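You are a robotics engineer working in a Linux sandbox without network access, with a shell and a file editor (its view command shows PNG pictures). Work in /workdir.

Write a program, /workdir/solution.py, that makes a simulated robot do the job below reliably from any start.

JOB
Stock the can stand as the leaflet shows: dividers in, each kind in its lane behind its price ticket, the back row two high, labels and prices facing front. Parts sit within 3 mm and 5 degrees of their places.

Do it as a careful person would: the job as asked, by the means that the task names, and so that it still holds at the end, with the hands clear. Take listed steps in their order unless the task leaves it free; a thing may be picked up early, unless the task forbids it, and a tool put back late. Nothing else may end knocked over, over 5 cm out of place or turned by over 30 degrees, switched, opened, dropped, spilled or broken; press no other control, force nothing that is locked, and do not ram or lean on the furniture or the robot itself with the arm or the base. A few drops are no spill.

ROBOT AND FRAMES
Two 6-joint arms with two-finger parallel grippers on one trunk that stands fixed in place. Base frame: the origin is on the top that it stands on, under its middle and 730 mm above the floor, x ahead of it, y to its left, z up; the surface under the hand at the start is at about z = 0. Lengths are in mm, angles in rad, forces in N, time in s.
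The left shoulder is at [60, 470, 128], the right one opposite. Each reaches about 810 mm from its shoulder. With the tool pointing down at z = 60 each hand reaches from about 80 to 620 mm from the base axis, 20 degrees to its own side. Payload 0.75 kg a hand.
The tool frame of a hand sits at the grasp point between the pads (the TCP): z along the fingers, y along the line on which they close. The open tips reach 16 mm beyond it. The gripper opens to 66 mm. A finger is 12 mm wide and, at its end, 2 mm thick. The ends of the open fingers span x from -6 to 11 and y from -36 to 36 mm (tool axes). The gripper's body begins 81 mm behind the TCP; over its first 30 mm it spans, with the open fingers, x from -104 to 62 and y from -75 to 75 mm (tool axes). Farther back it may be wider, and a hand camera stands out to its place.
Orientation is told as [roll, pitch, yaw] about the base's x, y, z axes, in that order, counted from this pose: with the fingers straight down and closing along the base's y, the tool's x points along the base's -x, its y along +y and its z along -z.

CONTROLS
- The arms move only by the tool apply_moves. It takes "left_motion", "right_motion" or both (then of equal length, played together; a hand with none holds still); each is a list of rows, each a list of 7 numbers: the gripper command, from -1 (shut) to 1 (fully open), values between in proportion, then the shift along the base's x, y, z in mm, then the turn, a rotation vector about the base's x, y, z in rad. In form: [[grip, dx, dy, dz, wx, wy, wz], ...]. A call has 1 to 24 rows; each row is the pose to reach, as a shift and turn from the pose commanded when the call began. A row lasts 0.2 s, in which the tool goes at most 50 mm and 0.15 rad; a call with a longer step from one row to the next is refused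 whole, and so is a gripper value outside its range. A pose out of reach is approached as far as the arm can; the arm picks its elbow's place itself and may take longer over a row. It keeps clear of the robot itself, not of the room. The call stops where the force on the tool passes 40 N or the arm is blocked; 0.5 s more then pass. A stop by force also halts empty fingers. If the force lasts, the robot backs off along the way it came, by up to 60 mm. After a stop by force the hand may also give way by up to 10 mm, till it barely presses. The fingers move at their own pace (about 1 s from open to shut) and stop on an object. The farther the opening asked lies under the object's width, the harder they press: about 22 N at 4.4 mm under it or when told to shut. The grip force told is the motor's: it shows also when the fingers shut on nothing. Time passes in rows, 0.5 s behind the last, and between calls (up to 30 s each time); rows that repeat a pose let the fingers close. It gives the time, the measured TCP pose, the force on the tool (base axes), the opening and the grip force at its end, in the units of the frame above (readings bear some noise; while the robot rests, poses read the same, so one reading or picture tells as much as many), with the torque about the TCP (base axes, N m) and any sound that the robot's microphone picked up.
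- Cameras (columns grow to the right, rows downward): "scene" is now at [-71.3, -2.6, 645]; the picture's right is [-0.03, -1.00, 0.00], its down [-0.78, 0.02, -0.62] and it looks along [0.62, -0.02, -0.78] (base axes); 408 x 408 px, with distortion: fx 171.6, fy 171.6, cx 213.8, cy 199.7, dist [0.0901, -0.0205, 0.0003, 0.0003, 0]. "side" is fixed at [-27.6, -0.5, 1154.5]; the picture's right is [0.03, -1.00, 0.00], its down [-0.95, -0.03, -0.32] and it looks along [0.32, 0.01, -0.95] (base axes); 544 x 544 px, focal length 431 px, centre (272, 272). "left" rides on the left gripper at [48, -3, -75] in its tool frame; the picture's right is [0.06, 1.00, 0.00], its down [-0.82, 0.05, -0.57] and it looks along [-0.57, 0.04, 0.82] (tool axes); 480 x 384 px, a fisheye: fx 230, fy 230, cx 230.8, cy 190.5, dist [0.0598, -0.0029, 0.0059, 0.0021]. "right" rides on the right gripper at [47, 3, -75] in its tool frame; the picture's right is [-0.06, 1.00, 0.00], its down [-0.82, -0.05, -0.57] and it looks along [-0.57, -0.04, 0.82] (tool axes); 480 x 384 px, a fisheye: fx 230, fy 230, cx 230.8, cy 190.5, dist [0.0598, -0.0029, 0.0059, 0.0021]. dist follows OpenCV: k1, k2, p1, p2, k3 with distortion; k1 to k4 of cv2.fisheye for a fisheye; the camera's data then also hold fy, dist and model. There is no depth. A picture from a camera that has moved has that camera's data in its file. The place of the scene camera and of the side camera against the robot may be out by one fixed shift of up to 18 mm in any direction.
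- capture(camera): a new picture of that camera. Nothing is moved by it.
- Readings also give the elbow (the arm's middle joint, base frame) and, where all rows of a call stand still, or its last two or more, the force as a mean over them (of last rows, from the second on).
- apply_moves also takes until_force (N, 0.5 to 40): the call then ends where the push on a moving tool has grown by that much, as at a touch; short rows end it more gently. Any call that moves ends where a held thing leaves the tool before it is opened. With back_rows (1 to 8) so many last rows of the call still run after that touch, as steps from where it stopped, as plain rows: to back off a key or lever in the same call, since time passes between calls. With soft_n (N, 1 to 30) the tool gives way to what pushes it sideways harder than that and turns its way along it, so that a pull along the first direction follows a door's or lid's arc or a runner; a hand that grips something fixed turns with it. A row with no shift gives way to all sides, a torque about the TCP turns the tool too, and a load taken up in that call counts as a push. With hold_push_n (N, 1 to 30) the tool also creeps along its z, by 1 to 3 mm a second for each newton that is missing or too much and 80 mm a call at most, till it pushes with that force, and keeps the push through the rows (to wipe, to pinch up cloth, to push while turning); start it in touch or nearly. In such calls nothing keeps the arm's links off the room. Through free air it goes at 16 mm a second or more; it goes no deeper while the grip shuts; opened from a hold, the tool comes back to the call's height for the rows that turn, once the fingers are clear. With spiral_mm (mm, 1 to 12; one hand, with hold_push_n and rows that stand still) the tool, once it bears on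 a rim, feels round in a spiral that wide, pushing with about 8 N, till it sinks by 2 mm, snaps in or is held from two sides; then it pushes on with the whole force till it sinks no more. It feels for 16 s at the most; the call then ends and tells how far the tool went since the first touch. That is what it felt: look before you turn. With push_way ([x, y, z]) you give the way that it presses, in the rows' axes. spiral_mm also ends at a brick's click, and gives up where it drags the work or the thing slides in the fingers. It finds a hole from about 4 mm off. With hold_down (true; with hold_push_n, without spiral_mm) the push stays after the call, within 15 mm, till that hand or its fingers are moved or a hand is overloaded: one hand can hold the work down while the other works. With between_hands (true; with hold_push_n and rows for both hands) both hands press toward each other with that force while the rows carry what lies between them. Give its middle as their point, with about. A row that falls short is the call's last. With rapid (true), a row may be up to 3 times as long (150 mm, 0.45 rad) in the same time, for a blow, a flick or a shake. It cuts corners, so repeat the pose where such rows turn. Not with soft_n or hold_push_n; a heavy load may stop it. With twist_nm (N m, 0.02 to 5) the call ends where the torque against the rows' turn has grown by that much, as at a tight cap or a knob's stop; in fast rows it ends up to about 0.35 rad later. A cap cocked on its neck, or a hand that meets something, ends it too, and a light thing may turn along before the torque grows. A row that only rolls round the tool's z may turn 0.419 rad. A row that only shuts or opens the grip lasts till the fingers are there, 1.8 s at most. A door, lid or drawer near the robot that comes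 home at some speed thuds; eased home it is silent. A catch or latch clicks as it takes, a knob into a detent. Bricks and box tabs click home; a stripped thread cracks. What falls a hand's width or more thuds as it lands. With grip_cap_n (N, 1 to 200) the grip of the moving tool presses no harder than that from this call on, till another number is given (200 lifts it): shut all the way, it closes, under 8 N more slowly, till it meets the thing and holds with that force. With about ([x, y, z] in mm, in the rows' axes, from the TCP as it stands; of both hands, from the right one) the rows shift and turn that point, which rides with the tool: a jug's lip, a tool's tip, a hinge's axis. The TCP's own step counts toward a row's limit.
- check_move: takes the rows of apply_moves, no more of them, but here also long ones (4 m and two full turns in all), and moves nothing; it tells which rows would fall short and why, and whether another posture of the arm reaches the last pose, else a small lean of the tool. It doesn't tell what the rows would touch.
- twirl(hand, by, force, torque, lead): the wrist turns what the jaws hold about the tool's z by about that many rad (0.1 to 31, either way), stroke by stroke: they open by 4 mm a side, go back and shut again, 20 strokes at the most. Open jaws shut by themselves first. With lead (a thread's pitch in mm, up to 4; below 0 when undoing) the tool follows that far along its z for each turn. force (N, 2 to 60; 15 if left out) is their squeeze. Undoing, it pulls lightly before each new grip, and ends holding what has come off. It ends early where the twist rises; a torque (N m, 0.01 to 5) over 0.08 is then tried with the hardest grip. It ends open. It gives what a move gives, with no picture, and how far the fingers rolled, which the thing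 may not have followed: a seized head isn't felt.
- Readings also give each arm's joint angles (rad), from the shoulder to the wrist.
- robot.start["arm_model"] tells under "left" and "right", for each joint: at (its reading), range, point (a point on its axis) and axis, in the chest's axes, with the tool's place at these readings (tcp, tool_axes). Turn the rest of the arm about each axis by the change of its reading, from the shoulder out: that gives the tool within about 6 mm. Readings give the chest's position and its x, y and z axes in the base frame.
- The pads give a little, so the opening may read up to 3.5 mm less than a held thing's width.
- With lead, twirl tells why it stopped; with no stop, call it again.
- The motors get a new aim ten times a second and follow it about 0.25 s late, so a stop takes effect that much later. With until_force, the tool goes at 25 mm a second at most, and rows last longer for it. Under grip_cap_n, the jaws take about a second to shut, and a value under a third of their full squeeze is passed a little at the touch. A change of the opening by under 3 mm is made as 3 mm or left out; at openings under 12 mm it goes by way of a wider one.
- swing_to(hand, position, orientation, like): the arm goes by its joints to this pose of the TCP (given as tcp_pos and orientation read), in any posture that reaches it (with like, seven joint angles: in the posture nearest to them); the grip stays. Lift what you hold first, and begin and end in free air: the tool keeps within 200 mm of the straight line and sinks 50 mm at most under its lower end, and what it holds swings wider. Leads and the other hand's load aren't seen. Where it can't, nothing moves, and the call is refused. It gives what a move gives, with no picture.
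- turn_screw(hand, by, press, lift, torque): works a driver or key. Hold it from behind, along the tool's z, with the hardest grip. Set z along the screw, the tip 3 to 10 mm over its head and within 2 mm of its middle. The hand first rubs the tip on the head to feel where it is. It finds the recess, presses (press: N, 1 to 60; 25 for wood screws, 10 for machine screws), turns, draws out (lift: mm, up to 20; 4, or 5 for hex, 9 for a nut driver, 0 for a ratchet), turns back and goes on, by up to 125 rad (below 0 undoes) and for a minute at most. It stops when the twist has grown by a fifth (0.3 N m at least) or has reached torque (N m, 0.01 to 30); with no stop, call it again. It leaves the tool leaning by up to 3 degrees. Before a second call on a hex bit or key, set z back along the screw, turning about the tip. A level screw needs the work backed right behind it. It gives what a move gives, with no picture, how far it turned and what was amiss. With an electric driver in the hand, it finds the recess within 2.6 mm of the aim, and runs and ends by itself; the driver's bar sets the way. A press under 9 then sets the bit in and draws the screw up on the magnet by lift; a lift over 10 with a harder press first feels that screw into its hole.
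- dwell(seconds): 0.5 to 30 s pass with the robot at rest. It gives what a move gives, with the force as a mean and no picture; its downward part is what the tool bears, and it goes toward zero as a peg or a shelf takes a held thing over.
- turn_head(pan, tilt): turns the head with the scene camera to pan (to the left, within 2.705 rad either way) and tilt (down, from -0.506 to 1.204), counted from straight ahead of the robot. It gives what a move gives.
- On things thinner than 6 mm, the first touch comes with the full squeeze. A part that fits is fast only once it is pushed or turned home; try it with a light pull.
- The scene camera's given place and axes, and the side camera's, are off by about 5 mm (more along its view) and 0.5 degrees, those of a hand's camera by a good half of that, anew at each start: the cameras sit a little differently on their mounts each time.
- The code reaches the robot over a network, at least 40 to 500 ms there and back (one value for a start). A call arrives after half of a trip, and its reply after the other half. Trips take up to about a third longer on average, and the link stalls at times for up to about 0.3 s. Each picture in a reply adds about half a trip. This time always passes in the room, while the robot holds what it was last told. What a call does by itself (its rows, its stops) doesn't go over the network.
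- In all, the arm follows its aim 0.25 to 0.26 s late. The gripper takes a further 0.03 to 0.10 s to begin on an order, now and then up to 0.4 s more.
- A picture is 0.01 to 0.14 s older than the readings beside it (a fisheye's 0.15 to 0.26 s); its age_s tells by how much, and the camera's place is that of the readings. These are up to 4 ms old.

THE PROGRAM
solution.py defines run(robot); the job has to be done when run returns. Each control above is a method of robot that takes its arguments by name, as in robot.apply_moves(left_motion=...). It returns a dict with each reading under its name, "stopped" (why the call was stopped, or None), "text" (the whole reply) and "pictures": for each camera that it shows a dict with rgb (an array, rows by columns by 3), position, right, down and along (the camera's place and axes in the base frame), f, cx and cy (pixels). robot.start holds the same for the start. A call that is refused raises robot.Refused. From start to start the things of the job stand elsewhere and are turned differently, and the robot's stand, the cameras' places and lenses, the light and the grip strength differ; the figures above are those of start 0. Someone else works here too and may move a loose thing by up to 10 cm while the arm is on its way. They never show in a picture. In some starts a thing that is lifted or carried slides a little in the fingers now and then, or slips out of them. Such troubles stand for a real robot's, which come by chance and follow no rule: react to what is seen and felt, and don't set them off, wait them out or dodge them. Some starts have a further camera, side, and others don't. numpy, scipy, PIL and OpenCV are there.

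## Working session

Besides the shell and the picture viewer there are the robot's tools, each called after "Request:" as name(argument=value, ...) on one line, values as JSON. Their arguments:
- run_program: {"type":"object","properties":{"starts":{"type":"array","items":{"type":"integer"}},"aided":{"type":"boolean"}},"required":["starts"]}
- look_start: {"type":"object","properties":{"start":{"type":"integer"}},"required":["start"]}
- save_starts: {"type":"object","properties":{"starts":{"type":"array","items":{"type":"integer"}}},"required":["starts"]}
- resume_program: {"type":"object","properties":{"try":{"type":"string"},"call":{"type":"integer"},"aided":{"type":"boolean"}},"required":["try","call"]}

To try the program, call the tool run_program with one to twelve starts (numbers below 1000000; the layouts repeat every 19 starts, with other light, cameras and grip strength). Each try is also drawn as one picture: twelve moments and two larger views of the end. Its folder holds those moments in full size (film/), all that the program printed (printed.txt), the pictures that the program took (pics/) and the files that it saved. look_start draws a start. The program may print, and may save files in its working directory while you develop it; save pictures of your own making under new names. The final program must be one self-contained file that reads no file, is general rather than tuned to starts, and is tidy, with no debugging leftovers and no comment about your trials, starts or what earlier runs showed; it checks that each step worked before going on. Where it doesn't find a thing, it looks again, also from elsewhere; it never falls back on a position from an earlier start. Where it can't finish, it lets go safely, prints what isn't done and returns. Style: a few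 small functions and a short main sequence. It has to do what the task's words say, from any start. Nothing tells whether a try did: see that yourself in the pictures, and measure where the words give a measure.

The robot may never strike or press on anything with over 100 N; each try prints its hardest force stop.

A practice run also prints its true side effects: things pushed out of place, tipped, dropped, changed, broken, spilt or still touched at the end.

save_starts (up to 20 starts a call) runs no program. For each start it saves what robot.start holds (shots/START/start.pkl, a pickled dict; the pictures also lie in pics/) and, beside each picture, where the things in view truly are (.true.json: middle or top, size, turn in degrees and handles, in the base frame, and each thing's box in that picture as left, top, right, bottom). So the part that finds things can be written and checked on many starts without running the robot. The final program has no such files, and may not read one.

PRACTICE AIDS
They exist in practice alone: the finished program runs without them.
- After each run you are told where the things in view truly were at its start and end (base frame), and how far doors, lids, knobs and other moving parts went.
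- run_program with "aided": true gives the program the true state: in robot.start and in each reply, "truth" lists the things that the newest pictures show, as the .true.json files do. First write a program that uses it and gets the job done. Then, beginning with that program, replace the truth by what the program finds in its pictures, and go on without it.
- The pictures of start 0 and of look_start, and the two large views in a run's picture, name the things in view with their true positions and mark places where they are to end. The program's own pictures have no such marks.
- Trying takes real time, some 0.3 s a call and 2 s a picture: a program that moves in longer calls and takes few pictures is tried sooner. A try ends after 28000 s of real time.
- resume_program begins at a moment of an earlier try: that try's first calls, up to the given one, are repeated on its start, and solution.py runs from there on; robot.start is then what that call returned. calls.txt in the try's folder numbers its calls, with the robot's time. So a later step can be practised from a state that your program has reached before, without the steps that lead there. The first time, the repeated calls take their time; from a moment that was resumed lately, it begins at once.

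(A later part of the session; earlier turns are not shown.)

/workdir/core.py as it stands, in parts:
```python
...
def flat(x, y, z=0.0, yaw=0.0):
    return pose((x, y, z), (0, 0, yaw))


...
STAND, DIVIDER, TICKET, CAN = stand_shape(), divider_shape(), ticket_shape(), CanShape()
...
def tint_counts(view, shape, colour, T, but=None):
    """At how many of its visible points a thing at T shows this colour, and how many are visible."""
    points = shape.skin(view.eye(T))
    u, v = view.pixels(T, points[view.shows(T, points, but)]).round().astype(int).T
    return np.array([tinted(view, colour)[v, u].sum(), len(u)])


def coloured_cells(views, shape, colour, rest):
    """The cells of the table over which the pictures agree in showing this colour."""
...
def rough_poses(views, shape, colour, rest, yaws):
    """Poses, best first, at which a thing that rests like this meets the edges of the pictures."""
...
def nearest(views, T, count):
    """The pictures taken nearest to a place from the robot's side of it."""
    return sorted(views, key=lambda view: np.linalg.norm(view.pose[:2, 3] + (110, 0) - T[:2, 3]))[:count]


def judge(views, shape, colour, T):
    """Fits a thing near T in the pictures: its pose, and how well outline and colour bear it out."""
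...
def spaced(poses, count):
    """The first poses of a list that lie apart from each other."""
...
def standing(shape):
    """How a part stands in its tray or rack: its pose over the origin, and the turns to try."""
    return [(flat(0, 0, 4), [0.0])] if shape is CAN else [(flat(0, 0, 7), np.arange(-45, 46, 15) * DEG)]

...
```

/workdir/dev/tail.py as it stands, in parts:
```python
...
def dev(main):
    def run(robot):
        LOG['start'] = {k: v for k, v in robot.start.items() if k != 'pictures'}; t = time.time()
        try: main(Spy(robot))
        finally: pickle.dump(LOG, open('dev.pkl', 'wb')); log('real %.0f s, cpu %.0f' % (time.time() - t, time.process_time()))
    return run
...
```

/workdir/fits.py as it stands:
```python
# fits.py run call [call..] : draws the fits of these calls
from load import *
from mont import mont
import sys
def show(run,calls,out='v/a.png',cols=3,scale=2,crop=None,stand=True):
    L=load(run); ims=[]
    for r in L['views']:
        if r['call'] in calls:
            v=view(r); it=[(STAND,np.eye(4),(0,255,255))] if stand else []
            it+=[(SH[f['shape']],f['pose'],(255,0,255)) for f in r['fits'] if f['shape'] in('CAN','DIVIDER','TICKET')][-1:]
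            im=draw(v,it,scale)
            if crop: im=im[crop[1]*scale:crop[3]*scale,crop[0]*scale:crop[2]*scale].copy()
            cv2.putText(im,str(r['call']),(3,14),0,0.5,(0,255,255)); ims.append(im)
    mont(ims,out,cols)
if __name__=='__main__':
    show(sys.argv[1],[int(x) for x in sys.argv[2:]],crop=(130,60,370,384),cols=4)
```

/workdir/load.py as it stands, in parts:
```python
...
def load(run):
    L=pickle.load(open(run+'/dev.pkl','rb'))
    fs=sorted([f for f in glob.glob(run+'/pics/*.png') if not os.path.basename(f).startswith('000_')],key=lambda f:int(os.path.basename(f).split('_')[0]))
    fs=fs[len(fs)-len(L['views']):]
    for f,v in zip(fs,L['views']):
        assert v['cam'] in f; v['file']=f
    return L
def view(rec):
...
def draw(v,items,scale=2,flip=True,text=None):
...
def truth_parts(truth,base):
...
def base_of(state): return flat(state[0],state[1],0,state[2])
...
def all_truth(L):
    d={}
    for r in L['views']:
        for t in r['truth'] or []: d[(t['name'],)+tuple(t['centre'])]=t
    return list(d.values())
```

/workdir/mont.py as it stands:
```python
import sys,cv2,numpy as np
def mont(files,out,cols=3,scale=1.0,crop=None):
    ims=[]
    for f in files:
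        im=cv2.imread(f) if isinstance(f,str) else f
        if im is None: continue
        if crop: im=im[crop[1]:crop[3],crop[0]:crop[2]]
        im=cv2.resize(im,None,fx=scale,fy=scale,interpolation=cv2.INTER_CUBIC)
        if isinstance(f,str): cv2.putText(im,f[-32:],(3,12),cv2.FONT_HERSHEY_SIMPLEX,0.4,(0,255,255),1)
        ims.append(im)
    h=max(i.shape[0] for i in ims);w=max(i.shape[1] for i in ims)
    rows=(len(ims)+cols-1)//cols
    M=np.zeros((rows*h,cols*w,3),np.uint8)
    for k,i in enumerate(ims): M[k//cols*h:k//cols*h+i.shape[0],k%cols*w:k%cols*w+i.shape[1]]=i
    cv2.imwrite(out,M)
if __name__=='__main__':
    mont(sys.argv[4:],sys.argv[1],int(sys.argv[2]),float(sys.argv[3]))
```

Request:
run_program(starts=[7], aided=true)

```text
start 7: the program ran to its end; ended at 116 s after 77 calls; force stops 0; side effects: none; picture: runs/014_start7/film.png
truly, at the start (base frame, mm): divider middle [383.0, 159.0, 52.0], turned -85.0 degrees; divider middle [385.0, 131.0, 52.0], turned -85.0 degrees; divider middle [388.0, 103.0, 52.0], turned -85.0 degrees; blue price ticket middle [302.0, -333.0, 27.0], turned -91.0 degrees; yellow price ticket middle [222.0, -332.0, 27.0], turned -91.0 degrees; red price ticket middle [342.0, -334.0, 27.0], turned -91.0 degrees; green price ticket middle [262.0, -333.0, 27.0], turned -91.0 degrees; herring can middle [269.0, 358.0, 48.0], turned -51.0 degrees; pineapple can middle [255.0, -505.0, 48.0], turned -56.0 degrees; tomato paste can middle [359.0, 282.0, 48.0], turned -83.0 degrees; baked beans can middle [338.0, -505.0, 48.0], turned -113.0 degrees; herring can middle [442.0, 290.0, 48.0], turned -134.0 degrees; pineapple can middle [420.0, -421.0, 48.0], turned -102.0 degrees; tomato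 paste can middle [352.0, 365.0, 48.0], turned -95.0 degrees; baked beans can middle [421.0, -504.0, 48.0], turned -140.0 degrees; herring can middle [434.0, 373.0, 48.0], turned -134.0 degrees
truly, at the end (base frame, mm): divider middle [383.0, 159.0, 52.0], turned -85.0 degrees; divider middle [385.0, 131.0, 52.0], turned -85.0 degrees; divider middle [388.0, 103.0, 52.0], turned -85.0 degrees; blue price ticket middle [302.0, -333.0, 27.0], turned -91.0 degrees; yellow price ticket middle [222.0, -332.0, 27.0], turned -91.0 degrees; red price ticket middle [342.0, -334.0, 27.0], turned -91.0 degrees; green price ticket middle [262.0, -333.0, 27.0], turned -91.0 degrees; herring can middle [269.0, 358.0, 48.0], turned -51.0 degrees; pineapple can middle [255.0, -505.0, 48.0], turned -56.0 degrees; tomato paste can middle [359.0, 282.0, 48.0], turned -83.0 degrees; baked beans can middle [338.0, -505.0, 48.0], turned -113.0 degrees; herring can middle [442.0, 290.0, 48.0], turned -134.0 degrees; pineapple can middle [420.0, -421.0, 48.0], turned -102.0 degrees; tomato paste can middle [352.0, 365.0, 48.0], turned -95.0 degrees; baked beans can middle [421.0, -504.0, 48.0], turned -140.0 degrees; herring can middle [434.0, 373.0, 48.0], turned -134.0 degrees
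```

```bash
cd /workdir && cat > t12.py <<'E'
import pickle,sys,numpy as np
np.set_printoptions(suppress=True,linewidth=200,formatter={'float':lambda x:'%5.1f'%x})
R=pickle.load(open(sys.argv[1]+'/dev.pkl','rb'))['raw']
r0=R[0]
for r in R:
    print('%-6s'%(r['tag']),np.array(r['pos'])-r0['pos'],'j',((np.array(r['j'])-r0['j'])[[0,1,3,4,5,6]]*1000).round().astype(int))
E
python3 t12.py runs/014_start7
```

```text
glide  [  0.0   0.0   0.0] j [0 0 0 0 0 0]
mid    [  0.3   0.4   2.1] j [ 0  0 -4 -1  0  0]
zero   [  0.2   0.3   0.0] j [ 0 -2  3 -1 -4  2]
zero   [  0.0   0.2   0.0] j [ 2 -2  2 -3 -2  2]
zero   [  0.1   0.5   2.1] j [ 2  0 -5 -3  1  2]
j4 +2  [  0.3   0.8   0.8] j [ 2 -2  0 -3 -4  2]
j4 +2  [  0.2   0.8   0.5] j [ 2 -2  2 -3 -4  2]
j4 +2  [ -0.3   0.1  -1.9] j [ 2 -2  9 -3 -6  4]
j4 +2  [ -1.1  -0.6   0.5] j [ 2 -2  2 -1  5  4]
j4 +2  [ -1.1  -0.7   0.4] j [ 2 -2  2 -1  5  2]
j4 +2  [ -1.1  -0.7  -2.8] j [ 2 -2 12 -1 -2  2]
j4 +2  [ -1.5  -1.7   2.0] j [ 2 -2 -4 -3 14  4]
j4 +0  [ -1.1  -0.9   0.1] j [ 2 -2  3 -3  5  4]
j4 -2  [ -0.9  -1.1   0.8] j [ 2 -2  2 -3  7  4]
j4 -2  [ -1.0  -1.1   0.8] j [ 2 -2  2 -3  7  4]
j4 -2  [ -1.1  -1.2   3.4] j [ 2 -2 -9 -3 12  4]
j4 -2  [ -0.5  -0.2   4.4] j [  2  -2 -11  -5   8   4]
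j4 -2  [ -0.5   0.6   1.4] j [ 2 -2 -2 -1  0  4]
j4 -2  [ -0.3   0.7  -0.2] j [ 2 -2  5 -1 -7  4]
j4 -2  [ -0.4   0.5  -0.3] j [ 2 -2  7 -3 -6  4]
j4 -2  [ -0.3   0.9   3.6] j [ 2 -2 -7 -3  0  4]
j4 -2  [  0.2   1.3   0.6] j [ 2 -4  5 -3 -9  4]
j4 +2  [  0.1   1.1   0.1] j [  2  -4   7  -3 -11   4]
j4 +2  [ -0.8   0.8   0.7] j [ 2 -4  3 -1 -4  2]
j3 +2  [ -1.0   0.9   2.1] j [ 2 -4 -2  0 -2  0]
j3 +2  [ -1.2   0.5   2.4] j [ 2 -4 -2  0  1  0]
j3 +2  [ -1.2   1.4   3.0] j [ 2 -4 -5  4  0  0]
j3 +2  [ -1.4   1.5   1.1] j [ 2 -4  2  4 -4  0]
j3 +2  [ -1.3   1.1   1.9] j [ 2 -4 -2  4  0  0]
j3 +2  [ -1.9   1.3   3.9] j [ 2 -2 -9  7  5  0]
j3 -2  [ -1.8   1.9   2.7] j [ 2 -4 -5  7  0  0]
j3 -2  [ -1.8   1.9   3.9] j [ 2 -2 -9  7  1  0]
j3 -2  [ -0.9   1.4   0.5] j [ 2 -4  3  4 -6 -1]
j3 -2  [ -1.0   1.1   0.6] j [ 2 -4  3  4 -4 -1]
j3 -2  [ -0.8   0.9   2.6] j [ 2 -2 -4  0  0  2]
j3 -2  [ -0.8   1.1   3.0] j [ 2 -2 -5  0  1  2]
j3 -2  [ -0.5   0.8   2.1] j [ 2 -4 -2  0  0  2]
j3 -2  [ -0.5   0.7   2.0] j [ 2 -2 -4  0  0  2]
j3 +2  [ -0.4   0.8   3.8] j [ 2 -2 -9  0  1  2]
j3 +2  [ -0.6   0.9   3.3] j [ 2 -2 -7  0  1  4]
j2 +3  [ -0.4   1.0   1.0] j [ 2 -4  2  0 -6  4]
j2 +3  [ -0.3   0.5  -2.4] j [ 2 -4 14 -1 -9  6]
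j2 +3  [ -0.4   0.4  -4.4] j [  2  -4  21  -1 -14   6]
j2 +3  [ -0.8  -0.8  -2.5] j [ 2 -4 16 -3 -6  2]
j2 +3  [ -0.7  -0.7  -3.8] j [ 2 -4 19 -3 -9  2]
j2 +3  [ -1.5  -1.0  -4.2] j [ 2 -4 21  0 -6  2]
j2 -3  [ -1.4  -1.2  -4.3] j [ 2 -4 21 -1 -6  2]
j2 -3  [ -0.9  -0.8  -2.8] j [ 2 -4 16 -3 -4  2]
j2 -3  [ -1.1  -0.7  -1.0] j [ 2 -4 10 -1 -2  2]
j2 -3  [ -0.9  -0.4   0.2] j [ 2 -4  7 -3  0  2]
j2 -3  [ -0.3   0.1   1.3] j [ 2 -4  3 -5 -2  2]
j2 -3  [ -0.6   0.9   3.5] j [ 2 -4 -5 -1  0  2]
j2 -3  [  0.2   1.3   1.9] j [ 2 -4  2 -3 -7  2]
j2 -3  [ -0.2   1.2   3.5] j [ 2 -4 -5 -3 -2  2]
j2 -3  [  0.2   1.3   5.9] j [  2  -4 -12  -3   0   2]
j2 +3  [  0.1   1.0   7.1] j [  2  -4 -18  -3   5   0]
j2 +3  [  0.0   1.4   3.8] j [ 2 -4 -5 -3 -4  0]
j2 +3  [  0.1   1.0  -0.1] j [ 2 -4  7 -3 -9  2]
j1 +6  [ -1.2   0.0   4.3] j [ 2 -4 -9 -3  7  4]
j1 +6  [ -0.5   0.7   1.5] j [ 2 -2 -2 -3  0  6]
j1 +6  [ -0.2   1.1  -0.1] j [ 2 -2  3 -3 -6  6]
j1 +6  [  0.0   1.4  -4.3] j [ 2  3  9 -3 -7  6]
j1 +6  [  0.3   1.3  -6.9] j [  2   3  17  -3 -14   6]
j1 +6  [  0.7   1.8 -11.4] j [ 2 17  9 -3 -7  2]
j1 +0  [  0.6   1.9 -12.3] j [ 2 17 10 -3 -7  2]
j1 -6  [  0.2   2.3 -12.7] j [ 2 17 10  0 -7  4]
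j1 -6  [  0.3   2.2 -12.5] j [ 2 17  9  0 -7  4]
j1 -6  [  0.5   2.4  -9.9] j [ 2 17  2 -1 -4  0]
j1 -6  [  0.6   2.4  -9.7] j [ 2 17  2 -1 -4  7]
j1 -6  [  0.5   1.8  -5.6] j [  2  17 -12  -3   7   6]
j1 -6  [  0.8   1.9  -7.4] j [ 2 17 -5 -3  3  6]
j1 -6  [  1.0   1.6  -6.7] j [ 2 15 -5 -7  1  6]
j1 -6  [  0.4   1.8  -5.1] j [ 2 10 -2 -3 -2  6]
j1 -6  [ -0.2   1.3  -3.1] j [ 2  8 -5 -3  1  6]
j1 -6  [  0.0   1.2   1.5] j [  2   3 -12  -3   3   4]
j1 -6  [ -0.3   0.7   5.2] j [  2  -4 -11  -3   3   4]
j1 +0  [ -0.3   0.7   6.3] j [  2  -4 -12  -3   5   4]
```

```bash
cd /workdir
awk -F'[][ ]' '$2>=138 && $2<=205' runs/011_start7/dev.txt | grep -v "look\|dip\|nudge" | cut -c1-190; python3 fits.py runs/011_start7 $(grep " hold" runs/011_start7/dev.txt | awk -F'[][ ]' '$2>=140{print $2}' | head -8)
```

```text
[143 236s]   glide left [ 98.6 211.8 104.7] miss [ 0.4  0.2 -1.2  0.4  0.1  0.2] op 5.0 F [0.4, 0.8, -6.6]
[144 236s]  hold sup 0.76 amt 66 op 5.0 step [-0.   0.2  0.   0.3 -0.   0.1] pose [ 89.3 212.5  37.3   1.7   0.1   5.6] TRUE [387. 129.  84.] yaw 5 tilt 0 z 39.0
[144 236s] PUT
[145 240s]   glide left [ 94.4  67.8 173.8] miss [ 0.5 -2.6  0.6 -0.6  0.   0. ] op 5.0 F [6.9, -14.8, 3.9]
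[146 240s]  hold sup 0.37 amt 69 op 5.0 step [-0.1  0.4  0.1 -0.3 -0.1 -0.1] pose [ 84.9  64.7 108.6  -0.5  -0.2   0.3] TRUE [382. -16. 155.] yaw 0 tilt 3 z 110.0
[146 240s] WATCH
[147 243s]   glide right [  50.  -140.2  160. ] miss [-1.8 -2.1 -4.6 -0.1  1.4  0.1] op 66.0 F [-5.8, -3.4, -2.0]
[148 243s]  hold sup 0.64 amt 84 op 5.0 step [-1.5 -0.  -1.4  0.  -0.   0. ] pose [ 85.6  64.8 110.6  -0.5  -0.2   0.3] TRUE [381. -16. 155.] yaw 0 tilt 3 z 110.0
[149 246s]   glide left [ 93.7  67.6 132.5] miss [-0.5  0.5 -5.4  0.6  0.2  0.3] op 5.0 F [8.1, -16.2, 2.0]
[150 246s]  hold sup 0.50 amt 70 op 5.0 step [ 0.1  0.2  0.  -0.3  0.1  0. ] pose [83.7 69.1 62.2  0.8  0.2  0.4] TRUE [380. -13. 108.] yaw 0 tilt 2 z 62.0
[165 265s]   wiggle [0.  1.8] did [ 0.9 -1.3  0.5 -0.  -0.2 -0.1] at [86.4 68.5 61.3  0.9 -0.6 -0.1] Fz 5.0
[165 265s] ENTER white divider False
[166 267s]   glide left [ 93.7  67.7 172. ] miss [ 2.  -2.1 -1.5  0.1 -0.3 -0. ] op 5.0 F [-0.1, 0.7, -5.5]
[167 267s]  hold sup 0.41 amt 69 op 5.0 step [0.  0.  0.1 0.  0.  0. ] pose [ 86.4  65.8 105.9   0.1  -0.2  -0.1] TRUE [383. -15. 151.] yaw -1 tilt 3 z 106.0
[167 267s] WATCH
[168 267s]  hold sup 0.63 amt 84 op 5.0 step [-0.9 -0.  -0.5  0.   0.1  0. ] pose [ 86.9  65.8 106.8   0.1  -0.1  -0.1] TRUE [383. -16. 152.] yaw -1 tilt 3 z 106.0
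[169 270s]   glide left [ 93.1  67.7 131.8] miss [ 0.9  1.8 -0.9  0.3  0.1  0.4] op 5.0 F [7.6, -16.3, 1.7]
[170 270s]  hold sup 0.43 amt 62 op 5.0 step [ 0.1  0.   0.  -0.   0.1  0.1] pose [85.2 69.8 67.2  0.3  0.1  0.3] TRUE [381. -12. 112.] yaw 0 tilt 2 z 67.0
[185 290s]   wiggle [0.  1.8] did [ 1.1 -3.4  0.1 -0.7 -0.2 -0.1] at [87.2 64.2 61.7 -0.7 -0.2  0.1] Fz 4.2
[185 290s] ENTER white divider False
[186 292s]   glide left [ 93.1  67.8 171.3] miss [-0.3 -4.1 -0.9 -0.5 -0.2 -0.2] op 5.0 F [-0.3, 1.8, -6.1]
[187 292s]  hold sup 0.35 amt 62 op 5.0 step [ 0.1 -0.   0.   0.   0.1  0. ] pose [ 84.2  63.4 106.7  -0.5  -0.2  -0.2] TRUE [380. -17. 151.] yaw -1 tilt 3 z 106.0
[187 292s] WATCH
[188 292s]  hold sup 0.64 amt 85 op 5.0 step [ 0.1 -0.  -0.2  0.   0.  -0. ] pose [ 84.   63.4 106.8  -0.5  -0.2  -0.2] TRUE [380. -18. 152.] yaw -1 tilt 3 z 106.0
[189 294s]   glide left [ 93.2  67.8 131.8] miss [-0.3  2.   2.7 -0.3 -0.  -0. ] op 5.0 F [7.8, -16.1, 1.4]
[190 294s]  hold sup 0.43 amt 60 op 5.0 step [ 0.1 -0.2  0.   0.2  0.1  0. ] pose [84.1 69.3 70.6 -0.5  0.1 -0.2] TRUE [380. -12. 115.] yaw -1 tilt 3 z 70.0
[196 304s]   wiggle [0.  1.8] did [ 0.9 -2.4  0.1 -0.3 -0.3 -0.5] at [86.1 64.6 61.9 -0.7  0.  -0.8] Fz 7.9
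[196 304s] ENTER white divider False
[197 306s]   glide left [ 93.2  67.8 171.3] miss [-1.7 -3.5  5.  -0.7  0.  -0.6] op 5.0 F [-7.1, 14.9, -6.2]
[198 306s]  hold sup 0.39 amt 68 op 5.0 step [ 0.1  0.3  0.  -0.2  0.1  0.1] pose [ 82.8  64.3 112.7  -0.5   0.1  -0.5] TRUE [379. -17. 157.] yaw -1 tilt 3 z 112.0
[198 306s] WATCH
[199 306s]  hold sup 0.70 amt 86 op 5.0 step [ 0.2 -0.   0.1  0.  -0.4 -0. ] pose [ 82.6  64.3 112.4  -0.5  -0.3  -0.5] TRUE [379. -17. 157.] yaw -1 tilt 3 z 112.0
[200 309s]   glide left [ 93.7  67.7 132.2] miss [ 0.6  2.2 -2.7  0.4  0.1  0.2] op 5.0 F [3.7, -7.3, 2.8]
[201 309s]  hold sup 0.44 amt 61 op 5.0 step [ 0.1 -0.3  0.   0.2  0.1 -0. ] pose [84.8 70.6 64.9  0.3  0.2  0.2] TRUE [381. -11. 110.] yaw 0 tilt 2 z 64.0
```

View /workdir/v/a.png

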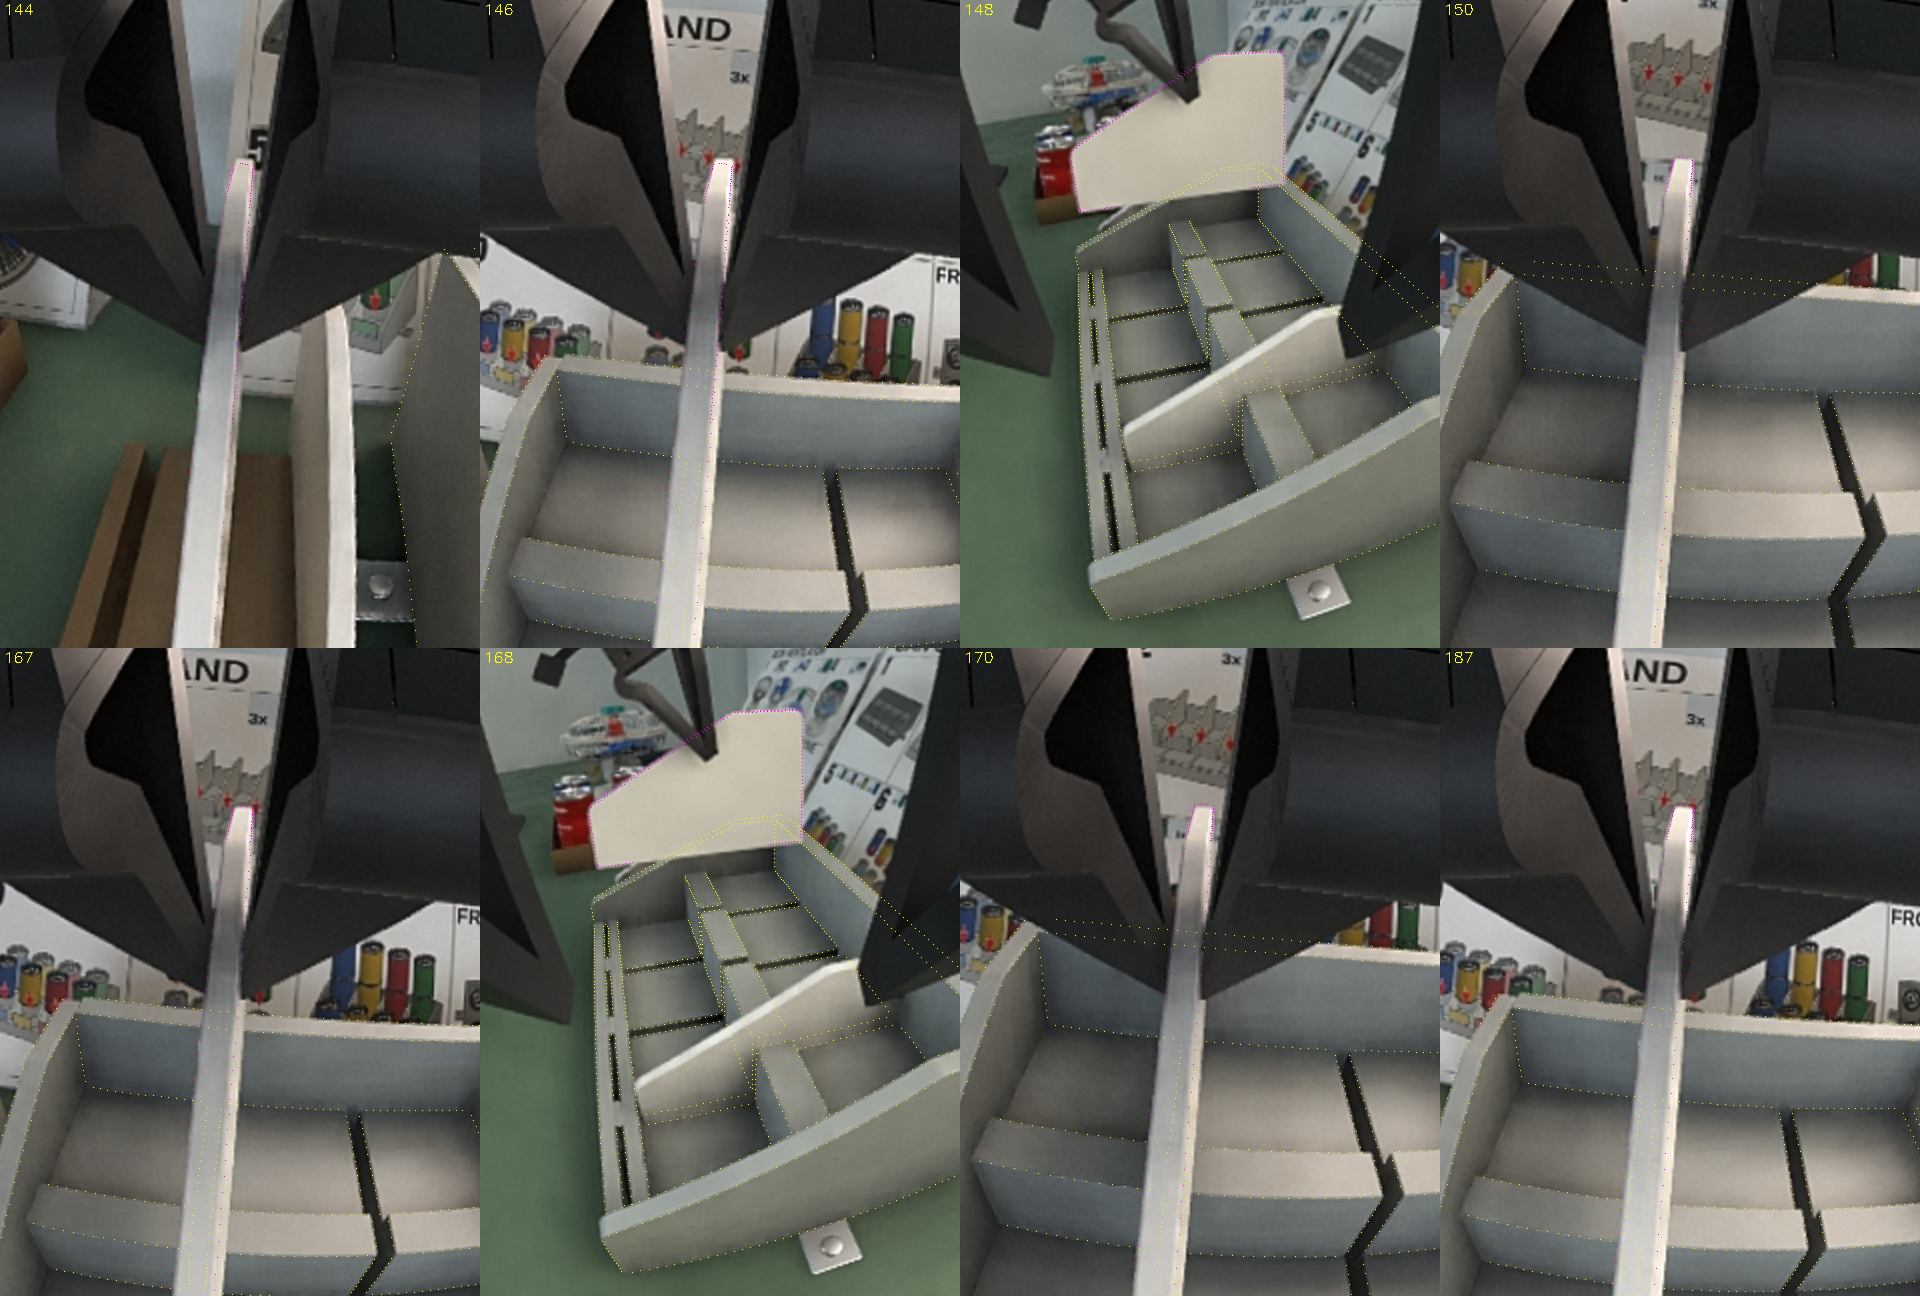

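```bash
cd /workdir && cat t5.py; grep -h -B7 "ENTER" runs/011_start14/dev.txt | grep -v "look\|glide\| hold" | cut -c1-130 | awk 'NR%1==0' | tail -48
```

```text
from load import *
import time,sys
from multiprocessing import Pool
def one(run):
    L=load(run); base=base_of(L['state']); P=truth_parts(all_truth(L),base)
    recs=[r for r in L['views'] if 'mount' in r]
    vs=[view(recs[i]) for i in (3,4,5,6,13,14,15,16)]
    wanted={(DIVIDER,'white'):3,**{(TICKET,c):1 for c in HUES},**{(CAN,c):3 for c in HUES}}
    t=time.time(); parts=find_parts(vs,wanted,standing)
    out=[]
    for p in parts:
        d=min([np.linalg.norm(p.pose[:2,3]-W[:2,3]) for s,k,W in P if s is p.shape and k==p.colour]+[999])
        out.append('%s%s %.0f|%.2f'%(p.colour[0],p.shape.name[0],d,p.score))
    print(run[-3:],len(parts),'%.0fs'%(time.time()-t),*sorted(out,key=lambda x:x[1]+x[0]),sep='  ')
    return [(p.shape.name,p.colour,p.pose) for p in parts]
R=Pool(2).map(one,RUNS); pickle.dump(dict(zip(RUNS,R)),open('found.pkl','wb'))
[120 197s]   dip 2.5 did [ 0.2 -0.6 -2.2 -0.2  0.  -0.1] at [ 85.3 -66.3  63.9   0.8  -0.3   0. ] Fz 1.9
[121 198s]   dip 7.3 did [-0.4 -1.7 -6.8 -1.   0.4 -0.1] at [ 84.9 -68.   57.1  -0.1   0.2  -0.1] Fz 0.5
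[121 198s] ENTER white divider True
--
[158 252s]   nudge [ 1.8 -1.4] did [ 2.7 -2.9  4.8 -1.  -0.8  0.2] at [85.4 -1.6 68.7 -1.1 -0.5  0.1] Fz 0.4
[159 253s]   dip 5.1 did [-0.3  0.5 -5.2  0.5  0.1  0. ] at [85.1 -1.1 63.5 -0.6 -0.4  0.1] Fz 2.8
[160 254s]   nudge [-0.7  1.1] did [-1.2  1.9 -2.4  0.5  0.3 -0. ] at [83.9  0.8 61.1 -0.1 -0.1  0.1] Fz -1.1
[161 255s]   dip -2.5 did [-0.6  0.5  1.2  0.1  0.   0. ] at [83.3  1.3 62.3 -0.1 -0.1  0.1] Fz -4.5
[162 256s]   nudge [ 1.1 -1.3] did [ 0.9 -0.8  1.4 -0.1 -0.2 -0.2] at [84.2  0.5 63.7 -0.1 -0.2 -0.1] Fz -2.2
[163 257s]   nudge [ 0.3 -0.5] did [ 1.6 -2.9  0.4 -0.7 -0.4  0.1] at [85.7 -2.4 64.1 -0.8 -0.7  0. ] Fz -0.3
[164 258s]   dip 7.5 did [ 0.1  1.7 -6.3  0.6  0.1  0.1] at [85.9 -0.7 57.8 -0.2 -0.5  0.1] Fz 3.1
[164 258s] ENTER white divider True
--
[200 308s]   dip -1.5 did [-0.5  1.5  0.3  0.3  0.1  0.2] at [83.7 69.6 62.4  1.1  0.3 -0.1] Fz -3.6
[201 309s]   nudge [ 0.7 -1.4] did [ 0.4 -0.7  0.8 -0.2 -0.1 -0. ] at [84.1 68.9 63.2  0.9  0.2 -0.1] Fz -3.0
[202 310s]   nudge [ 0.3 -0.7] did [ 1.  -1.9  0.2 -0.5 -0.2  0. ] at [85.2 67.  63.3  0.4 -0.  -0.1] Fz -1.4
[203 311s]   nudge [-0.7  1.2] did [-0.   0.1  0.2 -0.  -0.  -0. ] at [85.2 67.1 63.5  0.4 -0.  -0.1] Fz -0.1
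[204 312s]   nudge [-0.7  1.1] did [-2.   2.7 -0.4  0.5  0.4  0.3] at [83.2 69.8 63.2  0.9  0.4  0.3] Fz -1.7
[205 314s]   nudge [ 1.3 -1.6] did [ 1.6 -3.   0.9 -0.6 -0.4 -0.3] at [84.8 66.8 64.1  0.3 -0.  -0.1] Fz -1.2
[206 315s]   dip 7.5 did [ 0.5  1.2 -9.5  0.9  0.3 -0.3] at [85.3 68.  54.6  1.2  0.3 -0.3] Fz 1.8
[206 315s] ENTER white divider True
--
[244 371s]   nudge [0.3 0.3] did [ 1.5  1.3  0.4  0.4 -0.4 -0. ] at [ 11.4 103.3  29.9   0.6   0.1   0.1] Fz -2.6
[245 372s]   nudge [-1.2 -1. ] did [-1.3 -1.   2.5  0.   0.3 -0.4] at [ 10.1 102.3  32.4   0.6   0.3  -0.3] Fz 0.5
[246 373s]   dip 2.3 did [-1.1 -0.4 -0.2 -0.1  0.3  0.1] at [  9.  101.9  32.2   0.5   0.6  -0.3] Fz 1.2
[247 374s]   dip 2.1 did [-0.3 -0.1 -0.8  0.  -0.  -0.1] at [  8.7 101.8  31.4   0.5   0.6  -0.4] Fz 1.9
[248 375s]   dip 8.3 did [-0.3 -0.8 -4.6 -0.5  0.2  0.1] at [  8.5 101.   26.8  -0.    0.8  -0.3] Fz 6.3
[249 376s]   dip 3.7 did [ 0.1  0.3 -0.   0.1  0.   0. ] at [  8.6 101.3  26.7   0.    0.8  -0.3] Fz 10.2
[250 380s]   wiggle [1.6 0. ] did [ 0.7  1.  -7.7 -0.2  0.   0.1] at [  9.3 102.3  19.1  -0.1   0.8  -0.2] Fz 2.0
[250 380s] ENTER blue ticket True
--
[283 427s]   nudge [ 0.  -0.5] did [-0.4 -0.4  0.2  0.   0.  -0.3] at [ 9.7 34.1 31.3 -1.  -0.6 -0.1] Fz -2.3
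[284 428s]   nudge [ 0.5 -0. ] did [ 0.3 -0.2  0.3  0.  -0.1  0.3] at [10.  34.  31.6 -1.  -0.7  0.2] Fz -2.6
[285 429s]   dip 1.5 did [-0.2 -0.4 -0.9 -0.1  0.   0. ] at [ 9.8 33.6 30.8 -1.1 -0.6  0.2] Fz -0.5
[286 430s]   nudge [0.4 0.5] did [ 1.1  1.1 -0.1  0.3 -0.2 -0.4] at [10.9 34.6 30.7 -0.9 -0.8 -0.2] Fz 2.1
[287 431s]   nudge [-0.7 -0.5] did [-1.9 -1.  -0.2 -0.3  0.5  0.4] at [ 9.  33.7 30.5 -1.2 -0.3  0.2] Fz -0.7
[288 432s]   nudge [1.2 0.4] did [ 0.5  0.1  0.   0.  -0.1 -0.3] at [ 9.5 33.8 30.5 -1.2 -0.4 -0.1] Fz 0.5
[289 434s]   dip 7.4 did [ 0.7 -0.2 -5.6 -0.3 -0.1  0.1] at [10.2 33.6 24.9 -1.4 -0.5  0. ] Fz 2.0
[289 434s] ENTER yellow ticket True
--
[318 478s]   nudge [0.3 0.7] did [ 1.1  2.  -0.   0.4 -0.3 -0.1] at [ 11.  -32.8  29.8   0.1   0.4   0.1] Fz 2.8
[319 479s]   nudge [-0.8 -1.3] did [-1.  -1.8 -0.2 -0.5  0.3 -0.1] at [ 10.  -34.6  29.6  -0.3   0.7  -0. ] Fz 2.0
[320 480s]   nudge [0.2 0.5] did [-0.  -0.1 -0.2  0.   0.   0. ] at [ 10.  -34.7  29.4  -0.3   0.7  -0. ] Fz 2.4
[321 481s]   nudge [0.2 0.6] did [ 0.2  0.4 -0.3  0.2 -0.1  0. ] at [ 10.2 -34.3  29.1  -0.2   0.6  -0. ] Fz 2.2
[322 482s]   dip 6.0 did [ 0.1  0.4 -2.1  0.   0.1 -0. ] at [ 10.3 -33.9  27.   -0.1   0.7  -0. ] Fz 2.0
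[323 484s]   dip 3.9 did [-0.2 -0.  -0.7 -0.1  0.1  0.1] at [ 10.2 -33.9  26.3  -0.2   0.8   0. ] Fz 2.9
[324 488s]   wiggle [1.6 0. ] did [-0.5 -0.3 -2.5  0.   0.4 -0.1] at [  9.6 -34.2  23.7  -0.2   1.2  -0.1] Fz 1.5
[324 488s] ENTER red ticket True
```

```bash
cd /workdir && cat > t13.py <<'E'
from load import *
from mont import mont
L=load('runs/011_start14'); recs=[r for r in L['views'] if 31<=r['call']<=44]
print([(r['call'],r['cam']) for r in recs])
vs=[view(r) for r in recs if r['cam']=='right']
mont([draw(v,[],1) for v in vs],'v/a.png',3)
base=base_of(recs[-1]['state'])
for s,k,T in truth_parts(all_truth(L),base):
    if s is TICKET and T[1,3]<-140 and T[2,3]<9:
        print(k,T[:3,3],[tuple(tint_counts(v,s,k,T)) for v in vs], '%.2f'%judge(nearest(vs,T,4),s,k,T)[0])
print(coloured_cells(vs,TICKET,'green',flat(0,0,7)).shape)
print([T[:3,3].round() for T in spaced(rough_poses(vs,TICKET,'green',*standing(TICKET)[0]),13)])
E
OMP_NUM_THREADS=1 python3 t13.py | sed 's/np.int64//g'
```

```text
[(31, 'left'), (34, 'right'), (36, 'right'), (38, 'right'), (40, 'right'), (42, 'right'), (44, 'right')]
blue [ 102.9 -224.3    7. ] [((40), (60)), ((38), (60)), ((35), (60)), ((22), (60)), ((26), (60)), ((0), (0))] 0.38
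yellow [  26.6 -201.1    7. ] [((35), (60)), ((31), (60)), ((21), (60)), ((0), (1)), ((39), (60)), ((23), (60))] 0.38
red [ 142.  -236.8    7. ] [((39), (60)), ((39), (60)), ((40), (60)), ((0), (60)), ((36), (38)), ((0), (0))] 0.45
green [  64.8 -212.7    7. ] [((32), (60)), ((33), (60)), ((16), (60)), ((46), (60)), ((11), (60)), ((0), (0))] 0.41
yellow [  28.6 -201.1    7. ] [((30), (60)), ((16), (60)), ((0), (60)), ((0), (4)), ((8), (60)), ((13), (60))] 0.35
red [ 143.  -237.8    7. ] [((42), (60)), ((33), (60)), ((32), (60)), ((0), (60)), ((27), (30)), ((0), (0))] 0.48
green [  66.8 -212.7    7. ] [((31), (60)), ((22), (60)), ((0), (60)), ((28), (60)), ((0), (60)), ((0), (0))] 0.40
green [  66.8 -213.7    7. ] [((31), (60)), ((21), (60)), ((0), (60)), ((27), (60)), ((0), (60)), ((0), (0))] 0.29
(18, 2)
[array([  60., -222.,    7.]), array([  48., -345.,    7.]), array([ 165., -387.,    7.]), array([ 120., -435.,    7.]), array([  60., -426.,    7.]), array([ 159., -426.,    7.]), array([  69., -195.,    7.]), array([ 144., -426.,    7.]), array([  39., -327.,    7.]), array([  60., -342.,    7.]), array([  75., -285.,    7.]), array([ 165., -375.,    7.]), array([  39., -435.,    7.])]
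```

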